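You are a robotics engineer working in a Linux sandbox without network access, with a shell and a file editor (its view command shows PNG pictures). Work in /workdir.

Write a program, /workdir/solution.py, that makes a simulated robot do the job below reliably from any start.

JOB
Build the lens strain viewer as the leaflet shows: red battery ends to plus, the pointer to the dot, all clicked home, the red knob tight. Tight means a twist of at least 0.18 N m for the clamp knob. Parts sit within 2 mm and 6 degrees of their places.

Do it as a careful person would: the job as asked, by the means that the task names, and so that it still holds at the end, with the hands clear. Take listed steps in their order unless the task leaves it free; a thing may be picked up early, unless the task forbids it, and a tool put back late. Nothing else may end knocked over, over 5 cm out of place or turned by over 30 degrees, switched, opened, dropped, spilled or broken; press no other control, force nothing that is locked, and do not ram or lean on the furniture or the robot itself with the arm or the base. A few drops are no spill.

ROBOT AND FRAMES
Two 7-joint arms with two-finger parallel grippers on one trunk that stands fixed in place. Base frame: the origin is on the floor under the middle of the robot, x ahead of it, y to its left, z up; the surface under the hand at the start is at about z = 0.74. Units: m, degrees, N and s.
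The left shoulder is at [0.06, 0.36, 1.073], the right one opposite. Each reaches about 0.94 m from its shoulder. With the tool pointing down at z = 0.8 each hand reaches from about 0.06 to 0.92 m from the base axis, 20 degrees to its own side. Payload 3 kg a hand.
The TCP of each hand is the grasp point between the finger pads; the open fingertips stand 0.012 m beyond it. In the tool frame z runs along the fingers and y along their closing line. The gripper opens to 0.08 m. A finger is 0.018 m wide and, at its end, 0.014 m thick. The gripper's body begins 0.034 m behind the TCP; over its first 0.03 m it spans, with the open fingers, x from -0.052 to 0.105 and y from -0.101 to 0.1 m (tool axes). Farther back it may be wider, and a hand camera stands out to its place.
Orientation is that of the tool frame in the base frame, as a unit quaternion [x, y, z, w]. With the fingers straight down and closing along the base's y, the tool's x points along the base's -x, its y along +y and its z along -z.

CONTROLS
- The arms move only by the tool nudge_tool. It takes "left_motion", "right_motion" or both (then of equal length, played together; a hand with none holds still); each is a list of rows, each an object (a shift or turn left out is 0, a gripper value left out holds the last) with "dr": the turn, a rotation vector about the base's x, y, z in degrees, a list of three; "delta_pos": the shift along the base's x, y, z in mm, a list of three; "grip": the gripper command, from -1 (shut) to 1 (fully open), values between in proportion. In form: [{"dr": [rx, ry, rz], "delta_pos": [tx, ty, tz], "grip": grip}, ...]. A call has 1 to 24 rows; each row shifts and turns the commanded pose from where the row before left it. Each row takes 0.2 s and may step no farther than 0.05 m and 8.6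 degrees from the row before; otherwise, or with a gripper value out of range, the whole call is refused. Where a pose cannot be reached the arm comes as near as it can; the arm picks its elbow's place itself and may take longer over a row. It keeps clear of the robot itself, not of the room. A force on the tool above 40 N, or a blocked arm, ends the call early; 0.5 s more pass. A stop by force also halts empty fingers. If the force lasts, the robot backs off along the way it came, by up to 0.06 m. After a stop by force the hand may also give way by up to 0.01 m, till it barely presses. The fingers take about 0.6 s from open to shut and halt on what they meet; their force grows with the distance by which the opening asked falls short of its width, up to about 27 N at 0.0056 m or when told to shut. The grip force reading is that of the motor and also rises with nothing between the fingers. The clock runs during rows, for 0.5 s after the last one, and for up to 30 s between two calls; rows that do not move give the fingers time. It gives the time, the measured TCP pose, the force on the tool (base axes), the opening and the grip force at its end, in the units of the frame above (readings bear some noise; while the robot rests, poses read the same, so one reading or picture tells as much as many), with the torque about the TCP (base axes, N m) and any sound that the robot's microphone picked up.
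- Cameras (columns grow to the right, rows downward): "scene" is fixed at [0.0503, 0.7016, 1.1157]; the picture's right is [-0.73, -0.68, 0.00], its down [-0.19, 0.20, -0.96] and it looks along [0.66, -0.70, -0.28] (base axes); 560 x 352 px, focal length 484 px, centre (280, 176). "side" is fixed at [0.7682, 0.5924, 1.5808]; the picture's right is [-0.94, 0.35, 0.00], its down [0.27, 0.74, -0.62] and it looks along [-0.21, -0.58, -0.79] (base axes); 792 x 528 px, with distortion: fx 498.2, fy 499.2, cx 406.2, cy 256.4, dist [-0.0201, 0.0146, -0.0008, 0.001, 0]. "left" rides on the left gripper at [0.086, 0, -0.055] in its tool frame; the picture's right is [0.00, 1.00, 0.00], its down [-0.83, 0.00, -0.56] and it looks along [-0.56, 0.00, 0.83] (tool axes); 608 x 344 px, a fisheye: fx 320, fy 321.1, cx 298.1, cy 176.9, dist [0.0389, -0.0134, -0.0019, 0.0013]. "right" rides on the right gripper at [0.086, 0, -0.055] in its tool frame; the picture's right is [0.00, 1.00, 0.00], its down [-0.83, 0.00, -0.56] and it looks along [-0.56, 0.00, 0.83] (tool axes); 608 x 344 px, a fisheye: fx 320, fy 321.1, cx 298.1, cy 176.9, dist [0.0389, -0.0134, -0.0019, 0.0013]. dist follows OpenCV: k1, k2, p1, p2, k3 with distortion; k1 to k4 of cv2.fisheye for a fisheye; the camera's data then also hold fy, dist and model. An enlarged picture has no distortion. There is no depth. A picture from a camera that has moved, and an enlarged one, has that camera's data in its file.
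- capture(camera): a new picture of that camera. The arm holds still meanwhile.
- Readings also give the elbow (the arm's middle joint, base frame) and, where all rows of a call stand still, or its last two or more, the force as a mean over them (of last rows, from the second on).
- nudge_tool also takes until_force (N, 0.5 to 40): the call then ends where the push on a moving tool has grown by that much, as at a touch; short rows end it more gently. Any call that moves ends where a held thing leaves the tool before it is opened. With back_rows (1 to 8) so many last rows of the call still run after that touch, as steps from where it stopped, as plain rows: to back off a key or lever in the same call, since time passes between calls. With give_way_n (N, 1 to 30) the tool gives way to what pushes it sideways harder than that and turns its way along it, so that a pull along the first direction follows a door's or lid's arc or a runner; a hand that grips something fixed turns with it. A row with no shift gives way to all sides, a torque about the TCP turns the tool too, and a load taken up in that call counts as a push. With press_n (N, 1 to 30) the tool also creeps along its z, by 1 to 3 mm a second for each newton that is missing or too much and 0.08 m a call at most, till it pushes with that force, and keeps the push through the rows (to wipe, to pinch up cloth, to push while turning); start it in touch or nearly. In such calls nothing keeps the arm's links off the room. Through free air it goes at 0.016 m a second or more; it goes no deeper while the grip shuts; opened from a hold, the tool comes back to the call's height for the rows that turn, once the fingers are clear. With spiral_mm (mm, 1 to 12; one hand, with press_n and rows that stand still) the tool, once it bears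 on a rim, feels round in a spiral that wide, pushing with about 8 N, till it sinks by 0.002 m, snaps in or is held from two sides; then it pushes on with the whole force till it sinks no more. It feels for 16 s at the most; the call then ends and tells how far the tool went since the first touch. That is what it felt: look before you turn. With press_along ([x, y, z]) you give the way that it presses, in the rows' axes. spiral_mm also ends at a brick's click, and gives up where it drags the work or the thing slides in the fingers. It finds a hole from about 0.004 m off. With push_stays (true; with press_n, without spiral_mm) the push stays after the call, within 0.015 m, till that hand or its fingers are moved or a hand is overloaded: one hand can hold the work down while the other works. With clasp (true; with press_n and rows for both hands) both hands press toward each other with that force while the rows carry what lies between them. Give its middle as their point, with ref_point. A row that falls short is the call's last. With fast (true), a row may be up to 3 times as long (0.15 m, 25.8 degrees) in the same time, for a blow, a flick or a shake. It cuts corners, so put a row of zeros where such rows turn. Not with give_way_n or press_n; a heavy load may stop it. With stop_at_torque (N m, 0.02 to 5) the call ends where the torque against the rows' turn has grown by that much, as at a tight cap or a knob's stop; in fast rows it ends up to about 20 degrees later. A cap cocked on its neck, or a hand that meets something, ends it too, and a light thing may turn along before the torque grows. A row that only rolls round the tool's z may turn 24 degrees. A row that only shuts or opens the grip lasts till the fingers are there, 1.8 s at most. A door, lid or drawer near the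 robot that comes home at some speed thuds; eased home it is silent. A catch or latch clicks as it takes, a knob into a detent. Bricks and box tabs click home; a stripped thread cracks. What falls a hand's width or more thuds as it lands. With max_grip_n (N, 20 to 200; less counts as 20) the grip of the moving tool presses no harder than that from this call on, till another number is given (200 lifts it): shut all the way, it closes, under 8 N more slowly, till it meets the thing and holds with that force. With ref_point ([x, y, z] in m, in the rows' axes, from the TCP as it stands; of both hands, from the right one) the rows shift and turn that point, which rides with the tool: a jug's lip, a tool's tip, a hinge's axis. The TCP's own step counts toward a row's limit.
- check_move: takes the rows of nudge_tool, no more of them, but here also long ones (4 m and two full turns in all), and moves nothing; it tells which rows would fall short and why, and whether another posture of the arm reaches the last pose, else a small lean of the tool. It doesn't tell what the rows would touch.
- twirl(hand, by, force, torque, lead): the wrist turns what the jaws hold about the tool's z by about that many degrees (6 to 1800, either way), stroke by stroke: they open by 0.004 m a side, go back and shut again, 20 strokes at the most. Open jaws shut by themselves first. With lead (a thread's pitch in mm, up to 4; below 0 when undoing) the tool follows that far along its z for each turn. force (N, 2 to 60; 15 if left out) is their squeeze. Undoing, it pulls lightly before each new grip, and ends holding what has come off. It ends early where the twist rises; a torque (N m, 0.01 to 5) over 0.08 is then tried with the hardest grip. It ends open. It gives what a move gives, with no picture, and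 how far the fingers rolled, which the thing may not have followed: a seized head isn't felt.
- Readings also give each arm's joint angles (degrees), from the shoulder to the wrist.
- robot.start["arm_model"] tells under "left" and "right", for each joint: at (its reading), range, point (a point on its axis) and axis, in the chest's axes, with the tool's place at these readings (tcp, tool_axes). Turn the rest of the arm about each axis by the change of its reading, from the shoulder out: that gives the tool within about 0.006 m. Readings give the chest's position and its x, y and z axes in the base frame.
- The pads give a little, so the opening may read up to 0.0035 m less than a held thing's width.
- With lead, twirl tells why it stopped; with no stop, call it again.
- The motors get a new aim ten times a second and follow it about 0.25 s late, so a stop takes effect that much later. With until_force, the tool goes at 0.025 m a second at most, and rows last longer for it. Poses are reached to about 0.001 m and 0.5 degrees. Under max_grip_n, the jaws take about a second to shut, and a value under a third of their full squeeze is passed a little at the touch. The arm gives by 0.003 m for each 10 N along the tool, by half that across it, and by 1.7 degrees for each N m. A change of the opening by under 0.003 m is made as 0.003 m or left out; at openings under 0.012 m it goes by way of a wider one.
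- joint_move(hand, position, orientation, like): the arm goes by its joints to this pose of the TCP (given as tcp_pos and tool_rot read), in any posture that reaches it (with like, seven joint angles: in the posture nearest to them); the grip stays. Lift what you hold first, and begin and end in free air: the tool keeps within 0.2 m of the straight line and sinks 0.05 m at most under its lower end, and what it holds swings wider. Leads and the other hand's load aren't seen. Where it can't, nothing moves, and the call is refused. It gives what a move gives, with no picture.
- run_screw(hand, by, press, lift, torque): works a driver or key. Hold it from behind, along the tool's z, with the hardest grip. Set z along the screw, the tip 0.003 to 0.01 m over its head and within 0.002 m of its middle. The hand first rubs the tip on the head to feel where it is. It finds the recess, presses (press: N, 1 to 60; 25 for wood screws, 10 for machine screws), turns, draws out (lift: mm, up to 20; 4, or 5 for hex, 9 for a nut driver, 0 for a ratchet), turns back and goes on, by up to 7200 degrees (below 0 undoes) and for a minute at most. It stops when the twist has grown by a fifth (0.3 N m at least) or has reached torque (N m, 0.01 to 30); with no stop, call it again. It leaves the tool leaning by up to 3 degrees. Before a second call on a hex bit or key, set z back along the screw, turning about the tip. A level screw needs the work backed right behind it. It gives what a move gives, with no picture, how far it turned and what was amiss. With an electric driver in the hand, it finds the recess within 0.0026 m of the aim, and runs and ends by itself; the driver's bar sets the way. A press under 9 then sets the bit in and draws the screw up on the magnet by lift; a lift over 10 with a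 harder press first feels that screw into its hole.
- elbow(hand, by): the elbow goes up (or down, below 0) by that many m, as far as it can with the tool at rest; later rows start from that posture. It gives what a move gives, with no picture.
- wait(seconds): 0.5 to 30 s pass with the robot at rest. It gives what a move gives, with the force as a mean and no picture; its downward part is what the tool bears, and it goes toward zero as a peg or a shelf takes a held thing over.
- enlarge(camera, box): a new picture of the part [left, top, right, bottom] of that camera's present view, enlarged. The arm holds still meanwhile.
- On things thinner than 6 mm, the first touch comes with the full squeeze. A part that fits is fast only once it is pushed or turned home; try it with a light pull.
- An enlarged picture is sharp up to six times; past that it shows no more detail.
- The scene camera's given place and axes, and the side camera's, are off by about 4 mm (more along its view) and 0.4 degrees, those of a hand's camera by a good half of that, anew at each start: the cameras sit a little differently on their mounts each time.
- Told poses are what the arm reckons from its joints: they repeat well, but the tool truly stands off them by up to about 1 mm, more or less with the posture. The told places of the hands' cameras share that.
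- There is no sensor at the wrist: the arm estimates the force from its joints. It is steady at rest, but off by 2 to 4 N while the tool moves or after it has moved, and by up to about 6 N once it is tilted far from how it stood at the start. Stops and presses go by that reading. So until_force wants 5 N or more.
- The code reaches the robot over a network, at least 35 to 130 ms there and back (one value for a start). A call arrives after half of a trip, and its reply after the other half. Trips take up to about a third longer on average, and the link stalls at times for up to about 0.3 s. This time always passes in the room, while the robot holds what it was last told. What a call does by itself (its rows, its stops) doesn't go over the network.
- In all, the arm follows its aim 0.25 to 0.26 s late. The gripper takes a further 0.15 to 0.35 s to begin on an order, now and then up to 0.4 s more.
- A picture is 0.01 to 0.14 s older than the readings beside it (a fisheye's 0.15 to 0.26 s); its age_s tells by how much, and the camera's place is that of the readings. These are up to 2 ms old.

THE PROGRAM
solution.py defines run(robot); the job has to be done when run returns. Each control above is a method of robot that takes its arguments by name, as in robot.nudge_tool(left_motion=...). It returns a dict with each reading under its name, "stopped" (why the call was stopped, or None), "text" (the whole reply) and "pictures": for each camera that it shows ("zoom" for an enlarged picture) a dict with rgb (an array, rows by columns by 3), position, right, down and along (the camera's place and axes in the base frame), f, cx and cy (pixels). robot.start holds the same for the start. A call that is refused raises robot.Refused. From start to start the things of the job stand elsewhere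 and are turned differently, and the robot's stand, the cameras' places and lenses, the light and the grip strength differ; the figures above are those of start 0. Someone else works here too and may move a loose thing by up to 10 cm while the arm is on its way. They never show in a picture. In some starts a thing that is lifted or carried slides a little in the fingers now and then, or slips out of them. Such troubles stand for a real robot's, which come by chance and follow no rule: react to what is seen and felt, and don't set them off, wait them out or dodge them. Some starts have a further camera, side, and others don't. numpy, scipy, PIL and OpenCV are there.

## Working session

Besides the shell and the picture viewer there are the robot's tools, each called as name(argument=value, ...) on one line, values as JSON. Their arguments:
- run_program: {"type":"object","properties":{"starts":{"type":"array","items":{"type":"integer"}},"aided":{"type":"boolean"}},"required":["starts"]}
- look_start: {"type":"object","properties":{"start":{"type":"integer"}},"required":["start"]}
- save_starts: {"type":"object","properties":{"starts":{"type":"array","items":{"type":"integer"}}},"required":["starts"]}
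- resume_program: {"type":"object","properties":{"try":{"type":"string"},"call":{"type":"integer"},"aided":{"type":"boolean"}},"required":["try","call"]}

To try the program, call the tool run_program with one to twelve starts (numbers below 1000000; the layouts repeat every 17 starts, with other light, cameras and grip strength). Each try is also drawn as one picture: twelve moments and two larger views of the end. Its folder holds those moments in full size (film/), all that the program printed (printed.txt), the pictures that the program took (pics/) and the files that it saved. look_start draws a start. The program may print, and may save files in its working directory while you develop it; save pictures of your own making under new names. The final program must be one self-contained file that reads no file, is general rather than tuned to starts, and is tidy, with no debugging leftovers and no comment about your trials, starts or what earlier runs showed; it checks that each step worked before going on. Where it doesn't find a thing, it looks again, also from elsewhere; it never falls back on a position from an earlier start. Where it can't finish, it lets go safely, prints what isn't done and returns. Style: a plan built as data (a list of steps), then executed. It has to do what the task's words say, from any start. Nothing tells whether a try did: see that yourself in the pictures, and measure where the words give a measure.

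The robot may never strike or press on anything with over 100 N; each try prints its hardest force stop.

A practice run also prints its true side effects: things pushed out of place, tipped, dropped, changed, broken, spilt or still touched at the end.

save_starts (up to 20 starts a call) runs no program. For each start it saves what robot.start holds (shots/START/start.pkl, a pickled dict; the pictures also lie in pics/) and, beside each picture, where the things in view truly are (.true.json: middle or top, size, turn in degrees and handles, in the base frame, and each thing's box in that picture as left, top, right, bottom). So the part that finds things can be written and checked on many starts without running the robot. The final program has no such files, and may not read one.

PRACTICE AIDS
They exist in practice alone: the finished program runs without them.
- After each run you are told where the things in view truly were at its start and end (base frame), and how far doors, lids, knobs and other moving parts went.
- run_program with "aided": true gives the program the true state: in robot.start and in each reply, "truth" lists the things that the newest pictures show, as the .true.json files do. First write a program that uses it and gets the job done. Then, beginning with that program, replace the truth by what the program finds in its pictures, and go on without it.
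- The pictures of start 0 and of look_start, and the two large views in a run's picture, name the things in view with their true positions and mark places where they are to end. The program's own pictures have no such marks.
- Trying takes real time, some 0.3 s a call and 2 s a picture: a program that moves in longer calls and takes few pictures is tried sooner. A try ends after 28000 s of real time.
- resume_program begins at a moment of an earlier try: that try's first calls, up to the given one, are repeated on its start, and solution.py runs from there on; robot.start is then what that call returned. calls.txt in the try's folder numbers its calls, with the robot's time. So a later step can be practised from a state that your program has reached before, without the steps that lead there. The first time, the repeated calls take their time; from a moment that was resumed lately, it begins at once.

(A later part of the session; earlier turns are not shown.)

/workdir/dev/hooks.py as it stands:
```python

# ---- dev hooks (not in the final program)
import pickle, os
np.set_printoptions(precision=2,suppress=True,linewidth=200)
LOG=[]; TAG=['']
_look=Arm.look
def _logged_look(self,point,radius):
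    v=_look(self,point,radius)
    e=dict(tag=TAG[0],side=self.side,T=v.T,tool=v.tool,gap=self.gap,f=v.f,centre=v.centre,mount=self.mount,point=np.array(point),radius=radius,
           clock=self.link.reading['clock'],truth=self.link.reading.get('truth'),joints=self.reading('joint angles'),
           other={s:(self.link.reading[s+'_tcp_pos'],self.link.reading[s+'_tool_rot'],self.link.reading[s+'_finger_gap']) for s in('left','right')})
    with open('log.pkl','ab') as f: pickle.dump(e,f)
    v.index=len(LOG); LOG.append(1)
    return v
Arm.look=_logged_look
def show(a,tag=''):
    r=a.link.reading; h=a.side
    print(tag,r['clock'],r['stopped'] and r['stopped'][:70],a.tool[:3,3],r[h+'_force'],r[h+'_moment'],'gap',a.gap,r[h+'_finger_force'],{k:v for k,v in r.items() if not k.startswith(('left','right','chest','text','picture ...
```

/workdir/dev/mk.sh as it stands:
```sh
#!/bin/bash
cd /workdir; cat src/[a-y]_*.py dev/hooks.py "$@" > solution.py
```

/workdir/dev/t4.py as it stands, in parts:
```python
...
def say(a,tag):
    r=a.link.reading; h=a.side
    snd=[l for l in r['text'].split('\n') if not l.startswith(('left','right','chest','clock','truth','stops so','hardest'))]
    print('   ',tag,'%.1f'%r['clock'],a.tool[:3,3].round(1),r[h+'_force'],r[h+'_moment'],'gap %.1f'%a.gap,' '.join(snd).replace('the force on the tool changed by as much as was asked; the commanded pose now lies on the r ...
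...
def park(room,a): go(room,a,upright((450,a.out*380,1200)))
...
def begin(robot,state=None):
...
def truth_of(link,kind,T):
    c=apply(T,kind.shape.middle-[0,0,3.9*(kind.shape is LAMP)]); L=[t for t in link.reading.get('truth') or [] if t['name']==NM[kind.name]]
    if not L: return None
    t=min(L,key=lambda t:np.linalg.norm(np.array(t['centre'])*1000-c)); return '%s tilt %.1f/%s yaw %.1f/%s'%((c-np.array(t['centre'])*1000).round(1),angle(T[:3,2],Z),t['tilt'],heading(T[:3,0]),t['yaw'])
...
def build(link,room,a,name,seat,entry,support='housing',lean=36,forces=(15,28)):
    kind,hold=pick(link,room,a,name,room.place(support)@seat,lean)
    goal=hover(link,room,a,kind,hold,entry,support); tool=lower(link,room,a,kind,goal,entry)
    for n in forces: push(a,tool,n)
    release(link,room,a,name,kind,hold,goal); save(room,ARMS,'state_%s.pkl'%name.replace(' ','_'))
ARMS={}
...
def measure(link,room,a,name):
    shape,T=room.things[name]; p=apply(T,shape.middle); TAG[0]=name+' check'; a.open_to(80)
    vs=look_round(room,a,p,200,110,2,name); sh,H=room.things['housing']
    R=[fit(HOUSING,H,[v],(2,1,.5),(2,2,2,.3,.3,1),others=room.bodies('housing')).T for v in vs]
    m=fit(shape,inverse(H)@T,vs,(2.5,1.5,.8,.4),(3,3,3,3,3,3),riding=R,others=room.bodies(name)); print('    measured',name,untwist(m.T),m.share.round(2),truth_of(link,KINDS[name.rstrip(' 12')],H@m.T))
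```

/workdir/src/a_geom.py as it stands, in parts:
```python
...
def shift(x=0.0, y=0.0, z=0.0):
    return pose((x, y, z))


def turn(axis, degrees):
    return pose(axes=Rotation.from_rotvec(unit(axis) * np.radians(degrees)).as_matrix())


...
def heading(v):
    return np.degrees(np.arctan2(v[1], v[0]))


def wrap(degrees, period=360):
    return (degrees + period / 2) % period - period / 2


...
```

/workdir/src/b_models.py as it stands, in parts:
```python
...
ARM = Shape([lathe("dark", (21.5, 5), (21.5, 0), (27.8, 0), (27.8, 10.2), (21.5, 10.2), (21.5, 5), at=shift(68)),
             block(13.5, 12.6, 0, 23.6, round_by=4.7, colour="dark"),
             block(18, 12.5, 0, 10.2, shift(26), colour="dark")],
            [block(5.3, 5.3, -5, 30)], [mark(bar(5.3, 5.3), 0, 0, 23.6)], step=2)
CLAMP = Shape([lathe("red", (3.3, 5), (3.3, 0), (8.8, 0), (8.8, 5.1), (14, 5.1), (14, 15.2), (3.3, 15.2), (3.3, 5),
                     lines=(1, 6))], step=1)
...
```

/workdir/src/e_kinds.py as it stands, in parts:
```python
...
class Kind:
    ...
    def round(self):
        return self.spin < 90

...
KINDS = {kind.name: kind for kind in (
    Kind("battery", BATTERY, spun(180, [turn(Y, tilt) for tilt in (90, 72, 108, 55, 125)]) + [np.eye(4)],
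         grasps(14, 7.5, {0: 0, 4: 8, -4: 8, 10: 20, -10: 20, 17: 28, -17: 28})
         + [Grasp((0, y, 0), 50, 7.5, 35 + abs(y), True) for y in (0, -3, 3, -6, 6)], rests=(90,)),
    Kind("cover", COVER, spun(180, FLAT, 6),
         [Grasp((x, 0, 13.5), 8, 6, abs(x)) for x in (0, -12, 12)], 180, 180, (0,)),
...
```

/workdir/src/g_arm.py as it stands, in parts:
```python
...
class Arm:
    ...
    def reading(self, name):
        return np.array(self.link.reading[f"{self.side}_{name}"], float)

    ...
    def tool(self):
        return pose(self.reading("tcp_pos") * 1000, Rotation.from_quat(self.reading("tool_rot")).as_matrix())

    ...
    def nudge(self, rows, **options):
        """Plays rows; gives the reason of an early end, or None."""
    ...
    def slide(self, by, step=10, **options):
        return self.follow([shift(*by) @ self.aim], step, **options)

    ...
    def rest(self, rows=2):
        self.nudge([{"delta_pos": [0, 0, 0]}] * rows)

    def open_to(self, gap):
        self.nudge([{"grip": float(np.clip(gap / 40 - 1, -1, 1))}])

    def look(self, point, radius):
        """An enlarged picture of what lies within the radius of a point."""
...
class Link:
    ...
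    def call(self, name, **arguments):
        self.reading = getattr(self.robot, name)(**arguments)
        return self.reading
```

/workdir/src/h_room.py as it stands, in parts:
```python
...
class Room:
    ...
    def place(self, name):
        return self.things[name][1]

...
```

resume_program(try="020_start15", call=340, aided=true)

```text
start 15: the program ran to its end; ended at 672 s after 109 calls; force stops 0; side effects: viewer nut is still touched; picture: runs/024_start15/film.png
truly, at the start (base frame, m): diffuser cup middle [0.489, -0.202, 0.766], turned 102.0 degrees; teal filter ring middle [0.467, -0.317, 0.756], turned -93.0 degrees; filter arm middle [0.655, 0.381, 0.771], turned -88.0 degrees; yellow filter ring middle [0.71, -0.093, 0.757], turned -88.0 degrees; eyepiece middle [0.669, -0.274, 0.766], turned -44.0 degrees; battery middle [0.704, 0.276, 0.759], turned 171.0 degrees; battery middle [0.493, 0.228, 0.759], turned -28.0 degrees; battery cover middle [0.559, 0.413, 0.761], turned -111.0 degrees; lamp module middle [0.713, -0.196, 0.763], turned 19.0 degrees; square column middle [0.654, 0.259, 0.821], turned -88.0 degrees; clamp knob middle [0.634, -0.108, 0.759], turned -72.0 degrees; dimmer knob middle [0.735, -0.285, 0.753], turned 45.0 degrees; left strain viewer parts board middle [0.581, 0.336, 0.755], turned -88.0 degrees; right strain viewer parts board middle [0.599, -0.225, 0.75], turned -90.0 degrees; viewer housing middle [0.629, 0.055, 0.764], turned -90.0 degrees
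truly, at the end (base frame, m): diffuser cup middle [0.661, 0.055, 0.792], turned 104.0 degrees; teal filter ring middle [0.661, 0.055, 0.804], turned -49.0 degrees; filter arm middle [0.66, 0.082, 0.869], turned -91.0 degrees; yellow filter ring middle [0.71, -0.093, 0.757], turned -88.0 degrees; eyepiece middle [0.669, -0.274, 0.766], turned -44.0 degrees; battery cover middle [0.592, 0.056, 0.783], turned -90.0 degrees; lamp module middle [0.66, 0.055, 0.79], turned 90.0 degrees; square column middle [0.661, 0.123, 0.829], turned -91.0 degrees; clamp knob middle [0.661, 0.123, 0.896], turned -74.0 degrees; dimmer knob middle [0.662, -0.011, 0.786], turned -90.0 degrees; viewer housing middle [0.629, 0.055, 0.764], turned -90.0 degrees; left strain viewer parts board middle [0.581, 0.336, 0.755], turned -88.0 degrees; strain viewer leaflet middle [0.929, -0.044, 0.873], turned -92.0 degrees; right strain viewer parts board middle [0.599, -0.225, 0.75], turned -90.0 degrees
.27] 0.94
    support [ 0.57  0.14  0.    0.   -0.   -0.51] 0.98
    above 567.1 [660.7 122.6 892.9] [0.3, 1.8, -0.6] [-0.34, 0.12, 0.02] gap 10.1 
    touch 0.5 569.6 [661.1 122.3 875.1] [-1.2, 0.4, 5.6] [-0.26, -0.01, -0.05] gap 10.1 
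    press 15: 0.3 572.2 [662.3 122.2 874.9] [-3.6, 1.4, 14.8] [-0.17, 0.3, -0.05] gap 10.1 
    press 28: -0.8 574.7 [661.4 123.2 873.8] [-11.6, 6.6, 26.5] [-0.18, 0.11, -0.14] gap 10.1 heard: snap
    open 577.7 [661.2 123.2 873.8] [-0.7, 0.7, -0.8] [-0.03, -0.04, -0.01] gap 15.0 
    built [0.1 0.1 1. ] tilt 0.0/0 yaw -0.4/-90.0
    measured column [ 31.08  67.69 -16.39  -0.19  -0.06   0.17] 0.81 [-1.1  0.1  0.3] tilt 0.2/0 yaw 0.3/-90.0
filter arm
    fit 0.84 0.86 [ 0.03 -0.01 -0.1  -0.02 -0.01 -0.02] open 43.2 [ 0.3 -0.  -0.5] tilt 0.6/0 yaw -88.3/-88.0
    down 601.6 [654.  422.  782.4] [-0.4, 0.2, 1.7] [-0.15, -0.1, -0.06] gap 43.0 
    shut 604.2 [654.1 422.  782.4] [-0.3, 0.4, 1.6] [-0.19, -0.1, -0.08] gap 24.5 
    lift 605.5 [653.9 422.6 806.9] [-1.2, 1.1, -2.9] [-0.29, -0.1, -0.14] gap 24.5 
    inhand [-0.43  0.11  0.59  0.25 -0.02  0.22] 0.9
    support [-0.04  0.27 -0.25 -0.    0.   -0.03] 0.82
    above 613.0 [660.8 123.8 923.4] [0.7, 0.8, -1.6] [-0.22, 0.06, -0.07] gap 24.5 
    touch -0.6 618.2 [661.1 123.6 881.5] [-1.2, -0.9, 1.6] [-0.2, 0.02, -0.22] gap 24.5 stopped in row 22 (left hand): force
    press 15: -0.7 620.7 [661.2 123.6 881.4] [-3.5, -0.3, 14.0] [-0.12, 0.21, -0.22] gap 24.5 
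    press 28: -0.7 623.2 [661.3 123.4 881.4] [-8.1, 1.8, 27.6] [0.0, 0.43, -0.27] gap 24.5 
    open 626.0 [661.2 123.5 881.4] [-0.2, 0.4, 0.2] [-0.24, 0.01, -0.15] gap 30.4 
    built [1.  0.2 1.3] tilt 0.0/2 yaw -90.0/-90.0
    measured filter arm [ 30.74  68.2   79.81   0.82   0.72 -89.89] 0.75 [-0.3  0.1  0.1] tilt 1.0/2 yaw -89.8/-90.0
clamp knob
    fit 0.91 0.93 [-0.01 -0.01  0.01  0.06  1.1  -0.  ] open 46 [0.1 0.2 0.3] tilt 1.5/0 yaw -0.1/-72.0
    down 659.9 [ 634.4 -107.7  767.8] [-0.7, 1.1, 0.2] [-0.05, -0.06, 0.14] gap 46.2 
    shut 662.5 [ 634.4 -107.8  767.6] [-0.8, 1.1, 0.3] [-0.04, -0.07, 0.15] gap 26.6 
    lift 663.8 [ 634.2 -107.6  791.9] [-1.0, 1.3, -3.5] [-0.21, -0.19, 0.08] gap 26.6 
    inhand [-0.7  -0.09  0.09 -0.05 -0.05 -0.  ] 0.97
    support [-0.2   0.02 -0.87 -0.    0.   -0.72] 0.76
    above 669.8 [660.6 122.8 915.9] [-0.8, 0.2, -0.5] [-0.16, -0.15, 0.01] gap 26.6 
    touch 5.9 672.3 [661.  123.  903.6] [0.2, 1.1, -0.4] [-0.16, -0.11, 0.08] gap 26.6 stopped in row 10 (right hand): force
```

```bash
cd /workdir; tail -4 runs/024_start15/calls.txt; grep -n "^    touch 5.9" -A3 runs/024_start15/printed.txt | cut -c1-200; cat > dev/r.py <<'E'
def run(robot):
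    link,room,arms=begin(robot,'/workdir/runs/024_start15/state_stud.pkl'); ARMS.update(arms); L,R=arms['left'],arms['right']; H=room.place('housing')
    print(robot.start['text'][-400:]); say(R,'start')
    for k in range(4):
        link.call('twirl',hand='right',by=1000,force=15,torque=0.25,lead=1.0); say(R,'twirl'); print(R.joints,{k:v for k,v in link.reading.items() if not k.startswith(('left','right','chest','text','pictures','truth','clock','stops so','hardest'))})
        R.aim=R.tool; TAG[0]='twirl'; R.look(R.tool[:3,3],40); print(truth_of(link,KINDS['clamp knob'],room.place('column')@shift(z=120)))
E
dev/mk.sh dev/t4.py dev/r.py
```

```text
446 668.6 s enlarge
447 669.8 s nudge_tool
448 672.3 s nudge_tool
449 672.3 s enlarge
37:    touch 5.9 672.3 [661.  123.  903.6] [0.2, 1.1, -0.4] [-0.16, -0.11, 0.08] gap 26.6 stopped in row 10 (right hand): force
```

resume_program(try="024_start15", call=448, aided=true)

```text
start 15: the program ran to its end; ended at 857 s after 8 calls; force stops 0; side effects: none; picture: runs/025_start15/film.png
truly, at the start (base frame, m): diffuser cup middle [0.489, -0.202, 0.766], turned 102.0 degrees; teal filter ring middle [0.467, -0.317, 0.756], turned -93.0 degrees; filter arm middle [0.655, 0.381, 0.771], turned -88.0 degrees; yellow filter ring middle [0.71, -0.093, 0.757], turned -88.0 degrees; eyepiece middle [0.669, -0.274, 0.766], turned -44.0 degrees; battery middle [0.704, 0.276, 0.759], turned 171.0 degrees; battery middle [0.493, 0.228, 0.759], turned -28.0 degrees; battery cover middle [0.559, 0.413, 0.761], turned -111.0 degrees; lamp module middle [0.713, -0.196, 0.763], turned 19.0 degrees; square column middle [0.654, 0.259, 0.821], turned -88.0 degrees; clamp knob middle [0.634, -0.108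, 0.759], turned -72.0 degrees; dimmer knob middle [0.735, -0.285, 0.753], turned 45.0 degrees; left strain viewer parts board middle [0.581, 0.336, 0.755], turned -88.0 degrees; right strain viewer parts board middle [0.599, -0.225, 0.75], turned -90.0 degrees; viewer housing middle [0.629, 0.055, 0.764], turned -90.0 degrees
truly, at the end (base frame, m): diffuser cup middle [0.66, 0.056, 0.792], turned 104.0 degrees; teal filter ring middle [0.66, 0.056, 0.804], turned -49.0 degrees; filter arm middle [0.66, 0.083, 0.87], turned -90.0 degrees; yellow filter ring middle [0.71, -0.093, 0.757], turned -88.0 degrees; eyepiece middle [0.669, -0.274, 0.766], turned -44.0 degrees; battery cover middle [0.592, 0.056, 0.783], turned -90.0 degrees; square column middle [0.66, 0.124, 0.829], turned -90.0 degrees; clamp knob middle [0.66, 0.124, 0.89], turned -79.0 degrees; dimmer knob middle [0.662, -0.01, 0.786], turned -90.0 degrees; viewer housing middle [0.629, 0.056, 0.764], turned -90.0 degrees; left strain viewer parts board middle [0.581, 0.336, 0.755], turned -88.0 degrees; strain viewer leaflet middle [0.929, -0.044, 0.873], turned -92.0 degrees; right strain viewer parts board middle [0.599, -0.225, 0.75], turned -90.0 degrees
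2.3, 2.2, 63.2, -2.1, 64.5, -4.0]
right_elbow: [0.2959, -0.1751, 1.201]
right joints allow a turn about the tool's z of: [130.0, -220.0]
chest position: [0.0002, 0.0, 1.073]
chest axes: [[1.0, 0.0, 0.0], [0.0, 1.0, 0.0], [0.0, 0.0, 1.0]]
stopped in row 10 (right hand): the force on the tool changed by as much as was asked; the commanded pose now lies on the row's line, as far along as the tool got
    start 672.3 [660.9 123.1 903.5] [0.2, 1.1, -0.4] [-0.16, -0.11, 0.08] gap 26.6 stopped in row 10 (right hand): force
    twirl 736.1 [661.5 122.8 900.6] [-0.9, 1.1, -2.3] [-0.22, 0.09, 0.15] gap 42.0 fingers rolled: 1000.0 strokes: 7
[43.1 52.7 -7.3 63.2  7.2 64.3 92.2] {'stopped': None, 'fingers rolled': 1000.0, 'strokes': 7}
[ 0.1  0.1 -2.9] tilt 0.0/0 yaw -0.4/4.0
    twirl 799.3 [660.9 122.8 898.7] [-0.3, 2.1, -1.1] [-0.34, -0.1, 0.02] gap 42.0 fingers rolled: 910.0 strokes: 6
[ 44.   51.8  -8.3  65.5   7.7  61.9 102.3] {'stopped': None, 'fingers rolled': 910.0, 'strokes': 6}
[ 1.1 -0.9  0.1] tilt 0.0/0 yaw -0.4/172.0
    twirl 843.9 [660.4 123.1 897.4] [-0.8, 3.1, -2.0] [-0.36, -0.08, 0.14] gap 42.0 fingers rolled: 235.0 strokes: 5 stopped: the twist at the wrist rose to the torque asked for
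[ 25.7  53.8  20.7  64.7 -17.5  63.4 -63.5] {'stopped': 'the twist at the wrist rose to the torque asked for', 'fingers rolled': 235.0, 'strokes': 5}
[ 1.1 -0.9  0.1] tilt 0.0/0 yaw -0.4/-79.0
    twirl 856.6 [660.5 122.8 897.4] [-2.1, 1.6, -2.0] [-0.26, -0.27, 0.07] gap 42.3 fingers rolled: 1.0 strokes: 2 stopped: the twist at the wrist rose to the torque asked for
[ 26.2  54.   20.1  64.1 -16.6  64.  -59.7] {'stopped': 'the twist at the wrist rose to the torque asked for', 'fingers rolled': 1.0, 'strokes': 2}
[ 1.1 -0.9  0.1] tilt 0.0/0 yaw -0.4/-79.0
```

```bash
cd /workdir; cat runs/025_start15/calls.txt | tail -10; cat > dev/r.py <<'E'
def run(robot):
    link,room,arms=begin(robot,'/workdir/runs/024_start15/state_stud.pkl'); ARMS.update(arms); L,R=arms['left'],arms['right']; H=room.place('housing')
    R.rest(3); print(R.reading('moment'),[t for t in link.reading['truth'] if t['name']=='clamp knob'])
    R.open_to(0); R.rest(3); print('shut',R.reading('moment'),R.reading('finger_force')); h0=heading(R.tool[:3,1])
    for k in range(22):
        stop=R.nudge([{'dr':[0,0,-1.0 if k<6 else -2.5]},{'dr':[0,0,0]},{'dr':[0,0,0]}]); robot.enlarge(camera='right',box=[200,100,400,300]) if k%3==2 else None
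        if k%3==2: link.call('capture',camera='side')
        tr={t['name']:t['yaw'] for t in link.reading['truth']}
        R.rest(2)
        print('%.1f'%wrap(heading(R.tool[:3,1])-h0),R.reading('moment')[2],R.reading('force'),tr.get('clamp knob'),tr.get('viewer housing'),tr.get('square column'),stop,[l for l in link.reading['text'].split('\n') if 'heard' in l])
E
dev/mk.sh dev/t4.py dev/r.py
```

```text
447 669.8 s nudge_tool
448 672.3 s nudge_tool
449 736.1 s twirl
450 736.2 s enlarge
451 799.3 s twirl
452 799.4 s enlarge
453 843.9 s twirl
454 843.9 s enlarge
455 856.6 s twirl
456 856.6 s enlarge
```

resume_program(try="025_start15", call=454, aided=true)

```text
start 15: the program ran to its end; ended at 894 s after 61 calls; force stops 0; side effects: viewer nut is still touched; picture: runs/026_start15/film.png
truly, at the start (base frame, m): diffuser cup middle [0.489, -0.202, 0.766], turned 102.0 degrees; teal filter ring middle [0.467, -0.317, 0.756], turned -93.0 degrees; filter arm middle [0.655, 0.381, 0.771], turned -88.0 degrees; yellow filter ring middle [0.71, -0.093, 0.757], turned -88.0 degrees; eyepiece middle [0.669, -0.274, 0.766], turned -44.0 degrees; battery middle [0.704, 0.276, 0.759], turned 171.0 degrees; battery middle [0.493, 0.228, 0.759], turned -28.0 degrees; battery cover middle [0.559, 0.413, 0.761], turned -111.0 degrees; lamp module middle [0.713, -0.196, 0.763], turned 19.0 degrees; square column middle [0.654, 0.259, 0.821], turned -88.0 degrees; clamp knob middle [0.634, -0.108, 0.759], turned -72.0 degrees; dimmer knob middle [0.735, -0.285, 0.753], turned 45.0 degrees; left strain viewer parts board middle [0.581, 0.336, 0.755], turned -88.0 degrees; right strain viewer parts board middle [0.599, -0.225, 0.75], turned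 -90.0 degrees; viewer housing middle [0.629, 0.055, 0.764], turned -90.0 degrees
truly, at the end (base frame, m): diffuser cup middle [0.66, 0.056, 0.792], turned 103.0 degrees; teal filter ring middle [0.66, 0.056, 0.804], turned -50.0 degrees; filter arm middle [0.66, 0.083, 0.87], turned -91.0 degrees; yellow filter ring middle [0.71, -0.093, 0.757], turned -88.0 degrees; eyepiece middle [0.669, -0.274, 0.766], turned -44.0 degrees; battery cover middle [0.592, 0.057, 0.783], turned -91.0 degrees; square column middle [0.661, 0.124, 0.829], turned -91.0 degrees; clamp knob middle [0.661, 0.124, 0.89], turned -102.0 degrees; dimmer knob middle [0.661, -0.01, 0.786], turned -91.0 degrees; viewer housing middle [0.629, 0.056, 0.764], turned -91.0 degrees; left strain viewer parts board middle [0.581, 0.336, 0.755], turned -88.0 degrees; strain viewer leaflet middle [0.929, -0.044, 0.873], turned -92.0 degrees; right strain viewer parts board middle [0.599, -0.225, 0.75], turned -90.0 degrees
[-0.36 -0.08  0.14] [{'name': 'clamp knob', 'centre': [0.66, 0.124, 0.89], 'size': [0.028, 0.028, 0.015], 'yaw': -79.0, 'tilt': 0, 'foot_top_z': [0.882, 0.897]}]
shut [-0.37 -0.13  0.13] 43.1
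-0.7 0.29 [-0.1  3.1 -1.2] -79.0 -90.0 -90.0 None []
-1.6 0.32 [-0.4  2.9 -0.8] -80.0 -90.0 -90.0 None []
-2.5 0.26 [-0.6  2.5 -0.7] -81.0 -90.0 -90.0 None []
-3.6 0.28 [-2.3  1.7  0.5] -82.0 -90.0 -90.0 None []
-4.3 0.2 [-1.2  3.  -1.2] -83.0 -90.0 -90.0 None []
-5.4 0.21 [-2.1  3.1 -1.4] -84.0 -90.0 -90.0 None []
-8.0 0.21 [-1.   2.5 -0.5] -86.0 -90.0 -91.0 None []
-10.5 0.28 [-0.2  1.6 -1.6] -89.0 -90.0 -91.0 None []
-12.7 0.31 [ 0.1  1.5 -1.1] -91.0 -91.0 -91.0 None []
-15.5 0.24 [-0.3  2.5 -1.7] -93.0 -91.0 -91.0 None []
-17.7 0.29 [-0.8  2.5 -0.7] -95.0 -91.0 -91.0 None []
-20.6 0.34 [-1.9  1.6 -1.7] -97.0 -91.0 -91.0 None []
-22.6 0.27 [-1.4  1.8 -1.5] -98.0 -91.0 -91.0 None []
-25.4 0.29 [-2.1  1.9 -1.8] -99.0 -91.0 -91.0 None []
-27.9 0.28 [-1.   0.8  0. ] -99.0 -91.0 -91.0 None []
-30.3 0.33 [-1.3  1.5 -1.1] -100.0 -91.0 -91.0 None []
-33.0 0.32 [-1.8  1.1 -1.1] -101.0 -91.0 -91.0 None []
-35.6 0.27 [-0.5  2.2 -2.5] -101.0 -91.0 -91.0 None []
-38.0 0.24 [ 0.6  2.3 -2.2] -101.0 -91.0 -91.0 None []
-40.5 0.28 [ 0.8  1.9 -2.7] -101.0 -91.0 -91.0 None []
-42.9 0.32 [-0.8  2.7 -1.5] -102.0 -91.0 -91.0 None []
-45.3 0.41 [ 0.4  1.7 -1.6] -102.0 -91.0 -91.0 None []
```

```bash
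cd /workdir; cat > dev/r.py <<'E'
def run(robot):
    link,room,arms=begin(robot,'/workdir/runs/024_start15/state_stud.pkl'); ARMS.update(arms); L,R=arms['left'],arms['right']; H=room.place('housing')
    link.call('capture',camera='side')
    def yaw(n='clamp knob'): return [t['yaw'] for t in link.reading['truth'] if t['name']==n][0]
    def steps(n,d):
        M=[];Yw=[]
        for k in range(n):
            R.nudge([{'dr':[0,0,-d]}]); M.append(R.reading('moment')[2]); Yw.append(yaw())
        return np.array(M),np.array(Yw)
    R.nudge([{'dr':[0,0,20]}]*12); print(R.joints,yaw())
    R.open_to(0); R.rest(2); R.nudge([{'dr':[0,0,-19]}]*10); print(R.joints,yaw())
    R.open_to(42); R.rest(2); R.nudge([{'dr':[0,0,20]}]*8); 
    M,_=steps(16,2); print('open fwd',M.mean().round(3),M.std().round(3)); M,_=steps(16,-2); print('open back',M.mean().round(3),M.std().round(3))
    R.open_to(0); R.rest(2)
    for k in range(12):
        M,Yw=steps(5,2); print('fwd',Yw,M,M.mean().round(3),yaw('viewer housing'),[l for l in link.reading['text'].split('\n') if 'heard' in l])
    for k in range(4):
        M,Yw=steps(5,-2); print('back',Yw,M,M.mean().round(3))
    print(R.joints,R.reading('finger_force'))
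E
dev/mk.sh dev/t4.py dev/r.py
```

```text
(no output)
```

resume_program(try="025_start15", call=452, aided=true)

```text
start 15: the program ran to its end; ended at 898 s after 122 calls; force stops 0; side effects: viewer nut is still touched; picture: runs/027_start15/film.png
truly, at the start (base frame, m): diffuser cup middle [0.489, -0.202, 0.766], turned 102.0 degrees; teal filter ring middle [0.467, -0.317, 0.756], turned -93.0 degrees; filter arm middle [0.655, 0.381, 0.771], turned -88.0 degrees; yellow filter ring middle [0.71, -0.093, 0.757], turned -88.0 degrees; eyepiece middle [0.669, -0.274, 0.766], turned -44.0 degrees; battery middle [0.704, 0.276, 0.759], turned 171.0 degrees; battery middle [0.493, 0.228, 0.759], turned -28.0 degrees; battery cover middle [0.559, 0.413, 0.761], turned -111.0 degrees; lamp module middle [0.713, -0.196, 0.763], turned 19.0 degrees; square column middle [0.654, 0.259, 0.821], turned -88.0 degrees; clamp knob middle [0.634, -0.108, 0.759], turned -72.0 degrees; dimmer knob middle [0.735, -0.285, 0.753], turned 45.0 degrees; left strain viewer parts board middle [0.581, 0.336, 0.755], turned -88.0 degrees; right strain viewer parts board middle [0.599, -0.225, 0.75], turned -90.0 degrees; viewer housing middle [0.629, 0.055, 0.764], turned -90.0 degrees
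truly, at the end (base frame, m): diffuser cup middle [0.648, 0.055, 0.792], turned 94.0 degrees; teal filter ring middle [0.649, 0.055, 0.804], turned -59.0 degrees; filter arm middle [0.653, 0.082, 0.87], turned -101.0 degrees; yellow filter ring middle [0.71, -0.093, 0.757], turned -88.0 degrees; eyepiece middle [0.669, -0.274, 0.766], turned -44.0 degrees; battery cover middle [0.581, 0.067, 0.783], turned -100.0 degrees; square column middle [0.66, 0.122, 0.829], turned -100.0 degrees; clamp knob middle [0.66, 0.122, 0.89], turned -87.0 degrees; dimmer knob middle [0.638, -0.01, 0.786], turned -100.0 degrees; viewer housing middle [0.617, 0.061, 0.764], turned -100.0 degrees; left strain viewer parts board middle [0.581, 0.336, 0.755], turned -88.0 degrees; strain viewer leaflet middle [0.929, -0.044, 0.873], turned -92.0 degrees; right strain viewer parts board middle [0.599, -0.225, 0.75], turned -90.0 degrees
[  22.2   56.6   28.7   61.9  -27.1   67.6 -123.5] 172.0
[38.6 52.4 -0.1 63.9  1.5 63.1 55.1] -18.0
open fwd -0.02 0.055
open back 0.075 0.054
fwd [-19. -22. -23. -26. -28.] [0.11 0.09 0.07 0.01 0.09] 0.074 -91.0 []
fwd [-30. -32. -33. -36. -38.] [ 0.07  0.   -0.04  0.03 -0.01] 0.01 -91.0 []
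fwd [-40. -42. -44. -46. -47.] [-0.06 -0.04  0.   -0.01  0.07] -0.008 -91.0 []
fwd [-50. -52. -53. -55. -57.] [0.18 0.28 0.27 0.26 0.38] 0.274 -91.0 []
fwd [-60. -61. -63. -65. -67.] [0.34 0.31 0.35 0.39 0.32] 0.342 -91.0 []
fwd [-69. -71. -73. -75. -77.] [0.26 0.34 0.22 0.3  0.34] 0.292 -91.0 []
fwd [-78. -80. -82. -84. -86.] [0.4  0.34 0.39 0.31 0.38] 0.364 -91.0 []
fwd [-88. -88. -88. -89. -89.] [0.4  0.4  0.48 0.37 0.36] 0.402 -91.0 []
fwd [-89. -89. -89. -90. -92.] [0.35 0.4  0.49 0.51 0.48] 0.446 -92.0 []
fwd [-93. -94. -96. -98. -99.] [0.5  0.58 0.6  0.45 0.51] 0.528 -94.0 []
fwd [-101. -102. -104. -106. -107.] [0.6  0.64 0.64 0.3  0.64] 0.564 -99.0 []
fwd [-109. -110. -110. -111. -111.] [0.45 0.52 0.61 0.63 0.52] 0.546 -101.0 []
back [-111. -110. -110. -109. -109.] [-0.24 -0.36 -0.3  -0.26 -0.18] -0.268
back [-109. -109. -108. -108. -107.] [-0.28 -0.38 -0.33 -0.37 -0.46] -0.364
back [-105. -104. -102. -100.  -98.] [-0.38 -0.47 -0.57 -0.44 -0.46] -0.464
back [-96. -94. -91. -90. -87.] [-0.47 -0.41 -0.42 -0.37 -0.26] -0.386
[ 31.6  54.4  11.9  61.  -10.2  66.6 -19.6] 43.2
```

```bash
cd /workdir; cat > dev/r.py <<'E'
def run(robot):
    link,room,arms=begin(robot,'/workdir/runs/024_start15/state_stud.pkl'); ARMS.update(arms); L,R=arms['left'],arms['right']; H=room.place('housing')
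    R.slide(30*Z); room.things['clamp knob']=(CLAMP,H@shift(31,68,104.4)); room.things['filter arm']=(ARM,H@shift(31,68,80)@turn(Z,-90))
    measure(link,room,R,'clamp knob'); measure(link,room,R,'filter arm')
    build(link,room,R,'yellow ring',shift(68,0,2.2),8,support='filter arm'); measure(link,room,R,'yellow ring')
    build(link,room,R,'eyepiece',shift(0,0,12),7,support='yellow ring'); measure(link,room,R,'eyepiece'); park(room,R)
    link.call('capture',camera='side')
    for t in link.reading['truth']: print(t['name'],t['centre'],t['foot_top_z'],t['tilt'])
E
dev/mk.sh dev/t4.py dev/r.py
```

```text
(no output)
```

resume_program(try="025_start15", call=455, aided=true)

```text
start 15: the program ran to its end; ended at 978 s after 106 calls; force stops 0; side effects: none; picture: runs/028_start15/film.png
truly, at the start (base frame, m): diffuser cup middle [0.489, -0.202, 0.766], turned 102.0 degrees; teal filter ring middle [0.467, -0.317, 0.756], turned -93.0 degrees; filter arm middle [0.655, 0.381, 0.771], turned -88.0 degrees; yellow filter ring middle [0.71, -0.093, 0.757], turned -88.0 degrees; eyepiece middle [0.669, -0.274, 0.766], turned -44.0 degrees; battery middle [0.704, 0.276, 0.759], turned 171.0 degrees; battery middle [0.493, 0.228, 0.759], turned -28.0 degrees; battery cover middle [0.559, 0.413, 0.761], turned -111.0 degrees; lamp module middle [0.713, -0.196, 0.763], turned 19.0 degrees; square column middle [0.654, 0.259, 0.821], turned -88.0 degrees; clamp knob middle [0.634, -0.108, 0.759], turned -72.0 degrees; dimmer knob middle [0.735, -0.285, 0.753], turned 45.0 degrees; left strain viewer parts board middle [0.581, 0.336, 0.755], turned -88.0 degrees; right strain viewer parts board middle [0.599, -0.225, 0.75], turned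 -90.0 degrees; viewer housing middle [0.629, 0.055, 0.764], turned -90.0 degrees
truly, at the end (base frame, m): diffuser cup middle [0.66, 0.056, 0.792], turned 104.0 degrees; teal filter ring middle [0.66, 0.056, 0.804], turned -49.0 degrees; filter arm middle [0.66, 0.083, 0.87], turned -90.0 degrees; yellow filter ring middle [0.661, 0.056, 0.87], turned -122.0 degrees; eyepiece middle [0.661, 0.057, 0.886], turned -45.0 degrees; battery cover middle [0.592, 0.056, 0.783], turned -90.0 degrees; square column middle [0.66, 0.124, 0.829], turned -90.0 degrees; clamp knob middle [0.66, 0.124, 0.89], turned -79.0 degrees; dimmer knob middle [0.662, -0.01, 0.786], turned -90.0 degrees
] [-1.9, 0.6, -2.0] [-0.47, -0.26, 0.16] gap 70.0 
    shut 894.1 [710.8 -87.5 768.1] [-1.7, 0.6, -2.3] [-0.45, -0.24, 0.07] gap 50.8 
    lift 895.5 [710.8 -87.7 793.1] [-1.3, 0.0, -3.9] [-0.31, -0.06, -0.08] gap 50.8 
    inhand [ 0.05 -0.18  0.27 -0.3  -0.27 -0.  ] 0.99
    support [-0.86  0.27  0.02  0.   -0.    0.12] 0.79
    above 904.3 [660.2  56.5 893. ] [-0.9, 1.9, -1.5] [-0.12, -0.14, 0.05] gap 50.8 
    touch -0.7 906.0 [660.4  55.7 881.5] [-1.5, 0.3, 1.3] [-0.1, -0.29, 0.09] gap 50.8 
    press 15: -0.8 908.6 [660.8  55.8 881.4] [-4.3, -2.2, 14.3] [-0.07, -0.25, 0.07] gap 50.8 
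    press 28: -0.9 911.1 [660.9  55.8 881.3] [-9.4, -6.0, 27.7] [-0.05, -0.19, 0.16] gap 50.8 
    open 913.8 [660.7  56.  881.4] [-1.4, 0.5, -0.5] [-0.01, -0.31, 0.03] gap 56.7 
    built [-0.6  0.1 -0.1] tilt 0.0/0 yaw -151.9/-122.0
    measured yellow ring [  31.52    0.01   81.65   -0.61   -1.59 -151.98] 0.94 [-0.5 -0.5 -0.6] tilt 1.2/0 yaw -151.9/-122.0
eyepiece
    fit 0.97 0.94 [ 0.   -0.1  -0.03  0.17  0.59  0.  ] open 66 [0.3 0.2 0.1] tilt 0.5/0 yaw -0.2/-44.0
    down 940.5 [ 670.1 -273.3  782.3] [-0.5, 1.8, 1.1] [-0.29, -0.05, 0.17] gap 65.8 
    shut 943.1 [ 669.8 -273.   782.2] [-2.2, 1.3, -0.1] [-0.29, -0.24, 0.15] gap 46.5 
    lift 944.4 [ 669.4 -273.1  806.5] [-2.1, 0.9, -3.3] [-0.24, -0.38, 0.0] gap 46.5 
    inhand [ 0.28 -0.19  0.17  0.16 -0.82  0.  ] 0.98
    support [-0.48  0.45 -0.15  0.    0.    0.  ] 0.91
    above 953.7 [661.4  56.5 912.6] [-0.8, 1.7, -2.3] [-0.23, -0.1, 0.07] gap 46.5 
    touch -0.5 955.5 [661.2  56.4 902.5] [-0.7, 0.3, 0.3] [0.0, -0.13, 0.15] gap 46.5 
    press 15: -0.7 958.0 [661.9  56.7 902.3] [-2.4, -0.4, 13.4] [0.02, 0.08, 0.21] gap 46.5 
    press 28: -0.9 960.5 [662.1  56.8 902.1] [-5.5, -2.7, 27.7] [-0.04, 0.05, 0.18] gap 46.5 
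    open 963.3 [662.   56.9 902.2] [0.0, 2.1, -0.3] [-0.11, -0.08, 0.22] gap 53.6 
    built [ 0.  -1.1  0.3] tilt 0.0/0 yaw -1.9/-45.0
    measured eyepiece [32.3   0.66 93.77 -0.46 -0.01 -1.98] 0.96 [ 0.3 -1.  -0. ] tilt 0.5/0 yaw -1.9/-45.0
diffuser cup [0.66, 0.056, 0.792] [0.778, 0.806] 0
teal filter ring [0.66, 0.056, 0.804] [0.797, 0.81] 0
filter arm [0.66, 0.083, 0.87] [0.858, 0.882] 0
yellow filter ring [0.661, 0.056, 0.87] [0.86, 0.879] 0
eyepiece [0.661, 0.057, 0.886] [0.872, 0.9] 0
battery cover [0.592, 0.056, 0.783] [0.775, 0.792] 0
square column [0.66, 0.124, 0.829] [0.762, 0.897] 0
clamp knob [0.66, 0.124, 0.89] [0.882, 0.897] 0
dimmer knob [0.662, -0.01, 0.786] [0.778, 0.794] 0
```

View /workdir/runs/028_start15/film.png

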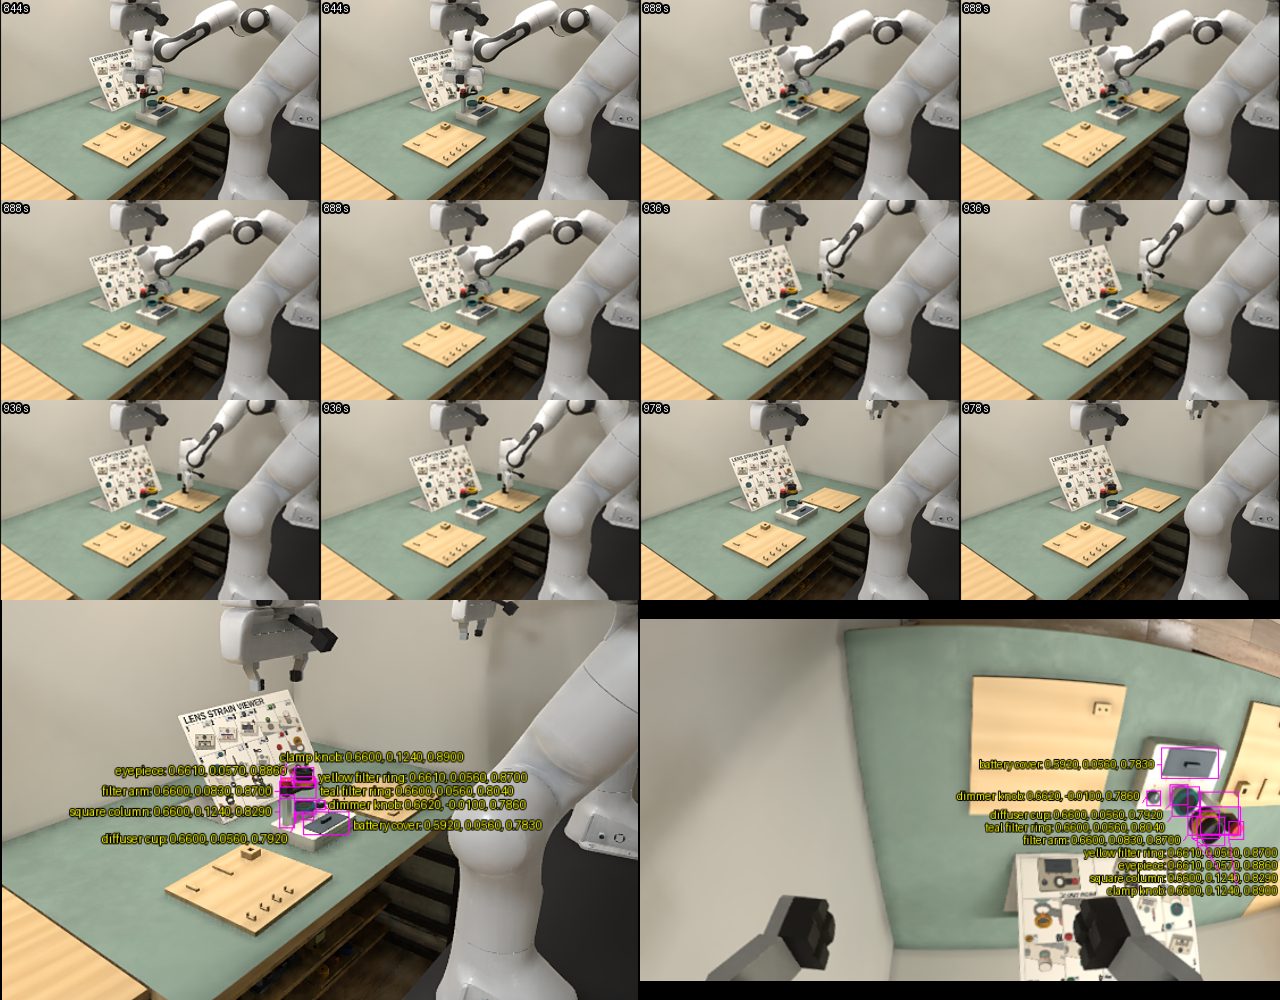

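```bash
cd /workdir; ls pics | head -50; ls shots/0/pics; head -c 1500 runs/028_start15/printed.txt
```

```text
a.png
a17.png
a21.png
leaf.png
m.png
m2.png
m3.png
000_left.json
000_left.png
000_left.true.json
000_right.json
000_right.png
000_right.true.json
000_scene.json
000_scene.png
000_scene.true.json
000_side.json
000_side.png
000_side.true.json
    measured clamp knob [ 30.89  67.82 103.33  -0.52   0.76   0.  ] 0.93 [-0.1 -0.9 -0.8] tilt 0.9/0 yaw 0.1/-79.0
    measured filter arm [ 31.39  68.4   79.91  -0.27   0.77 -90.32] 0.83 [ 0.2 -0.6 -0.3] tilt 0.7/0 yaw -90.2/-90.0
yellow ring
    fit 0.96 0.95 [ 0.02  0.05 -0.1   0.31  0.06 -0.  ] open 70 [-0.1 -0.2  0.5] tilt 27.4/27 yaw -120.2/-88.0
    down 891.4 [711.6 -87.3 768.8] [-1.9, 0.6, -2.0] [-0.47, -0.26, 0.16] gap 70.0 
    shut 894.1 [710.8 -87.5 768.1] [-1.7, 0.6, -2.3] [-0.45, -0.24, 0.07] gap 50.8 
    lift 895.5 [710.8 -87.7 793.1] [-1.3, 0.0, -3.9] [-0.31, -0.06, -0.08] gap 50.8 
    inhand [ 0.05 -0.18  0.27 -0.3  -0.27 -0.  ] 0.99
    support [-0.86  0.27  0.02  0.   -0.    0.12] 0.79
    above 904.3 [660.2  56.5 893. ] [-0.9, 1.9, -1.5] [-0.12, -0.14, 0.05] gap 50.8 
    touch -0.7 906.0 [660.4  55.7 881.5] [-1.5, 0.3, 1.3] [-0.1, -0.29, 0.09] gap 50.8 
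    press 15: -0.8 908.6 [660.8  55.8 881.4] [-4.3, -2.2, 14.3] [-0.07, -0.25, 0.07] gap 50.8 
    press 28: -0.9 911.1 [660.9  55.8 881.3] [-9.4, -6.0, 27.7] [-0.05, -0.19, 0.16] gap 50.8 
    open 913.8 [660.7  56.  881.4] [-1.4, 0.5, -0.5] [-0.01, -0.31, 0.03] gap 56.7 
    built [-0.6  0.1 -0.1] tilt 0.0/0 yaw -151.9/-122.0
    measured yellow ring [  31.52    0.01   81.65   -0.61   -1.59 -151.98] 0.94 [-0.5 -0.5 -0.6] tilt 1.2/0 yaw -151.9/-122.0
eyepiece
    fit 0.97 0.94 [ 0.   -0.1  -0.03  0.17  0.59  0.  ] open 66 [0.3 0.2 0.1] tilt 0.5/0 yaw -0.2/-44.0
    down 940.5 [ 670.1 -273.3  782.3] [-0
```

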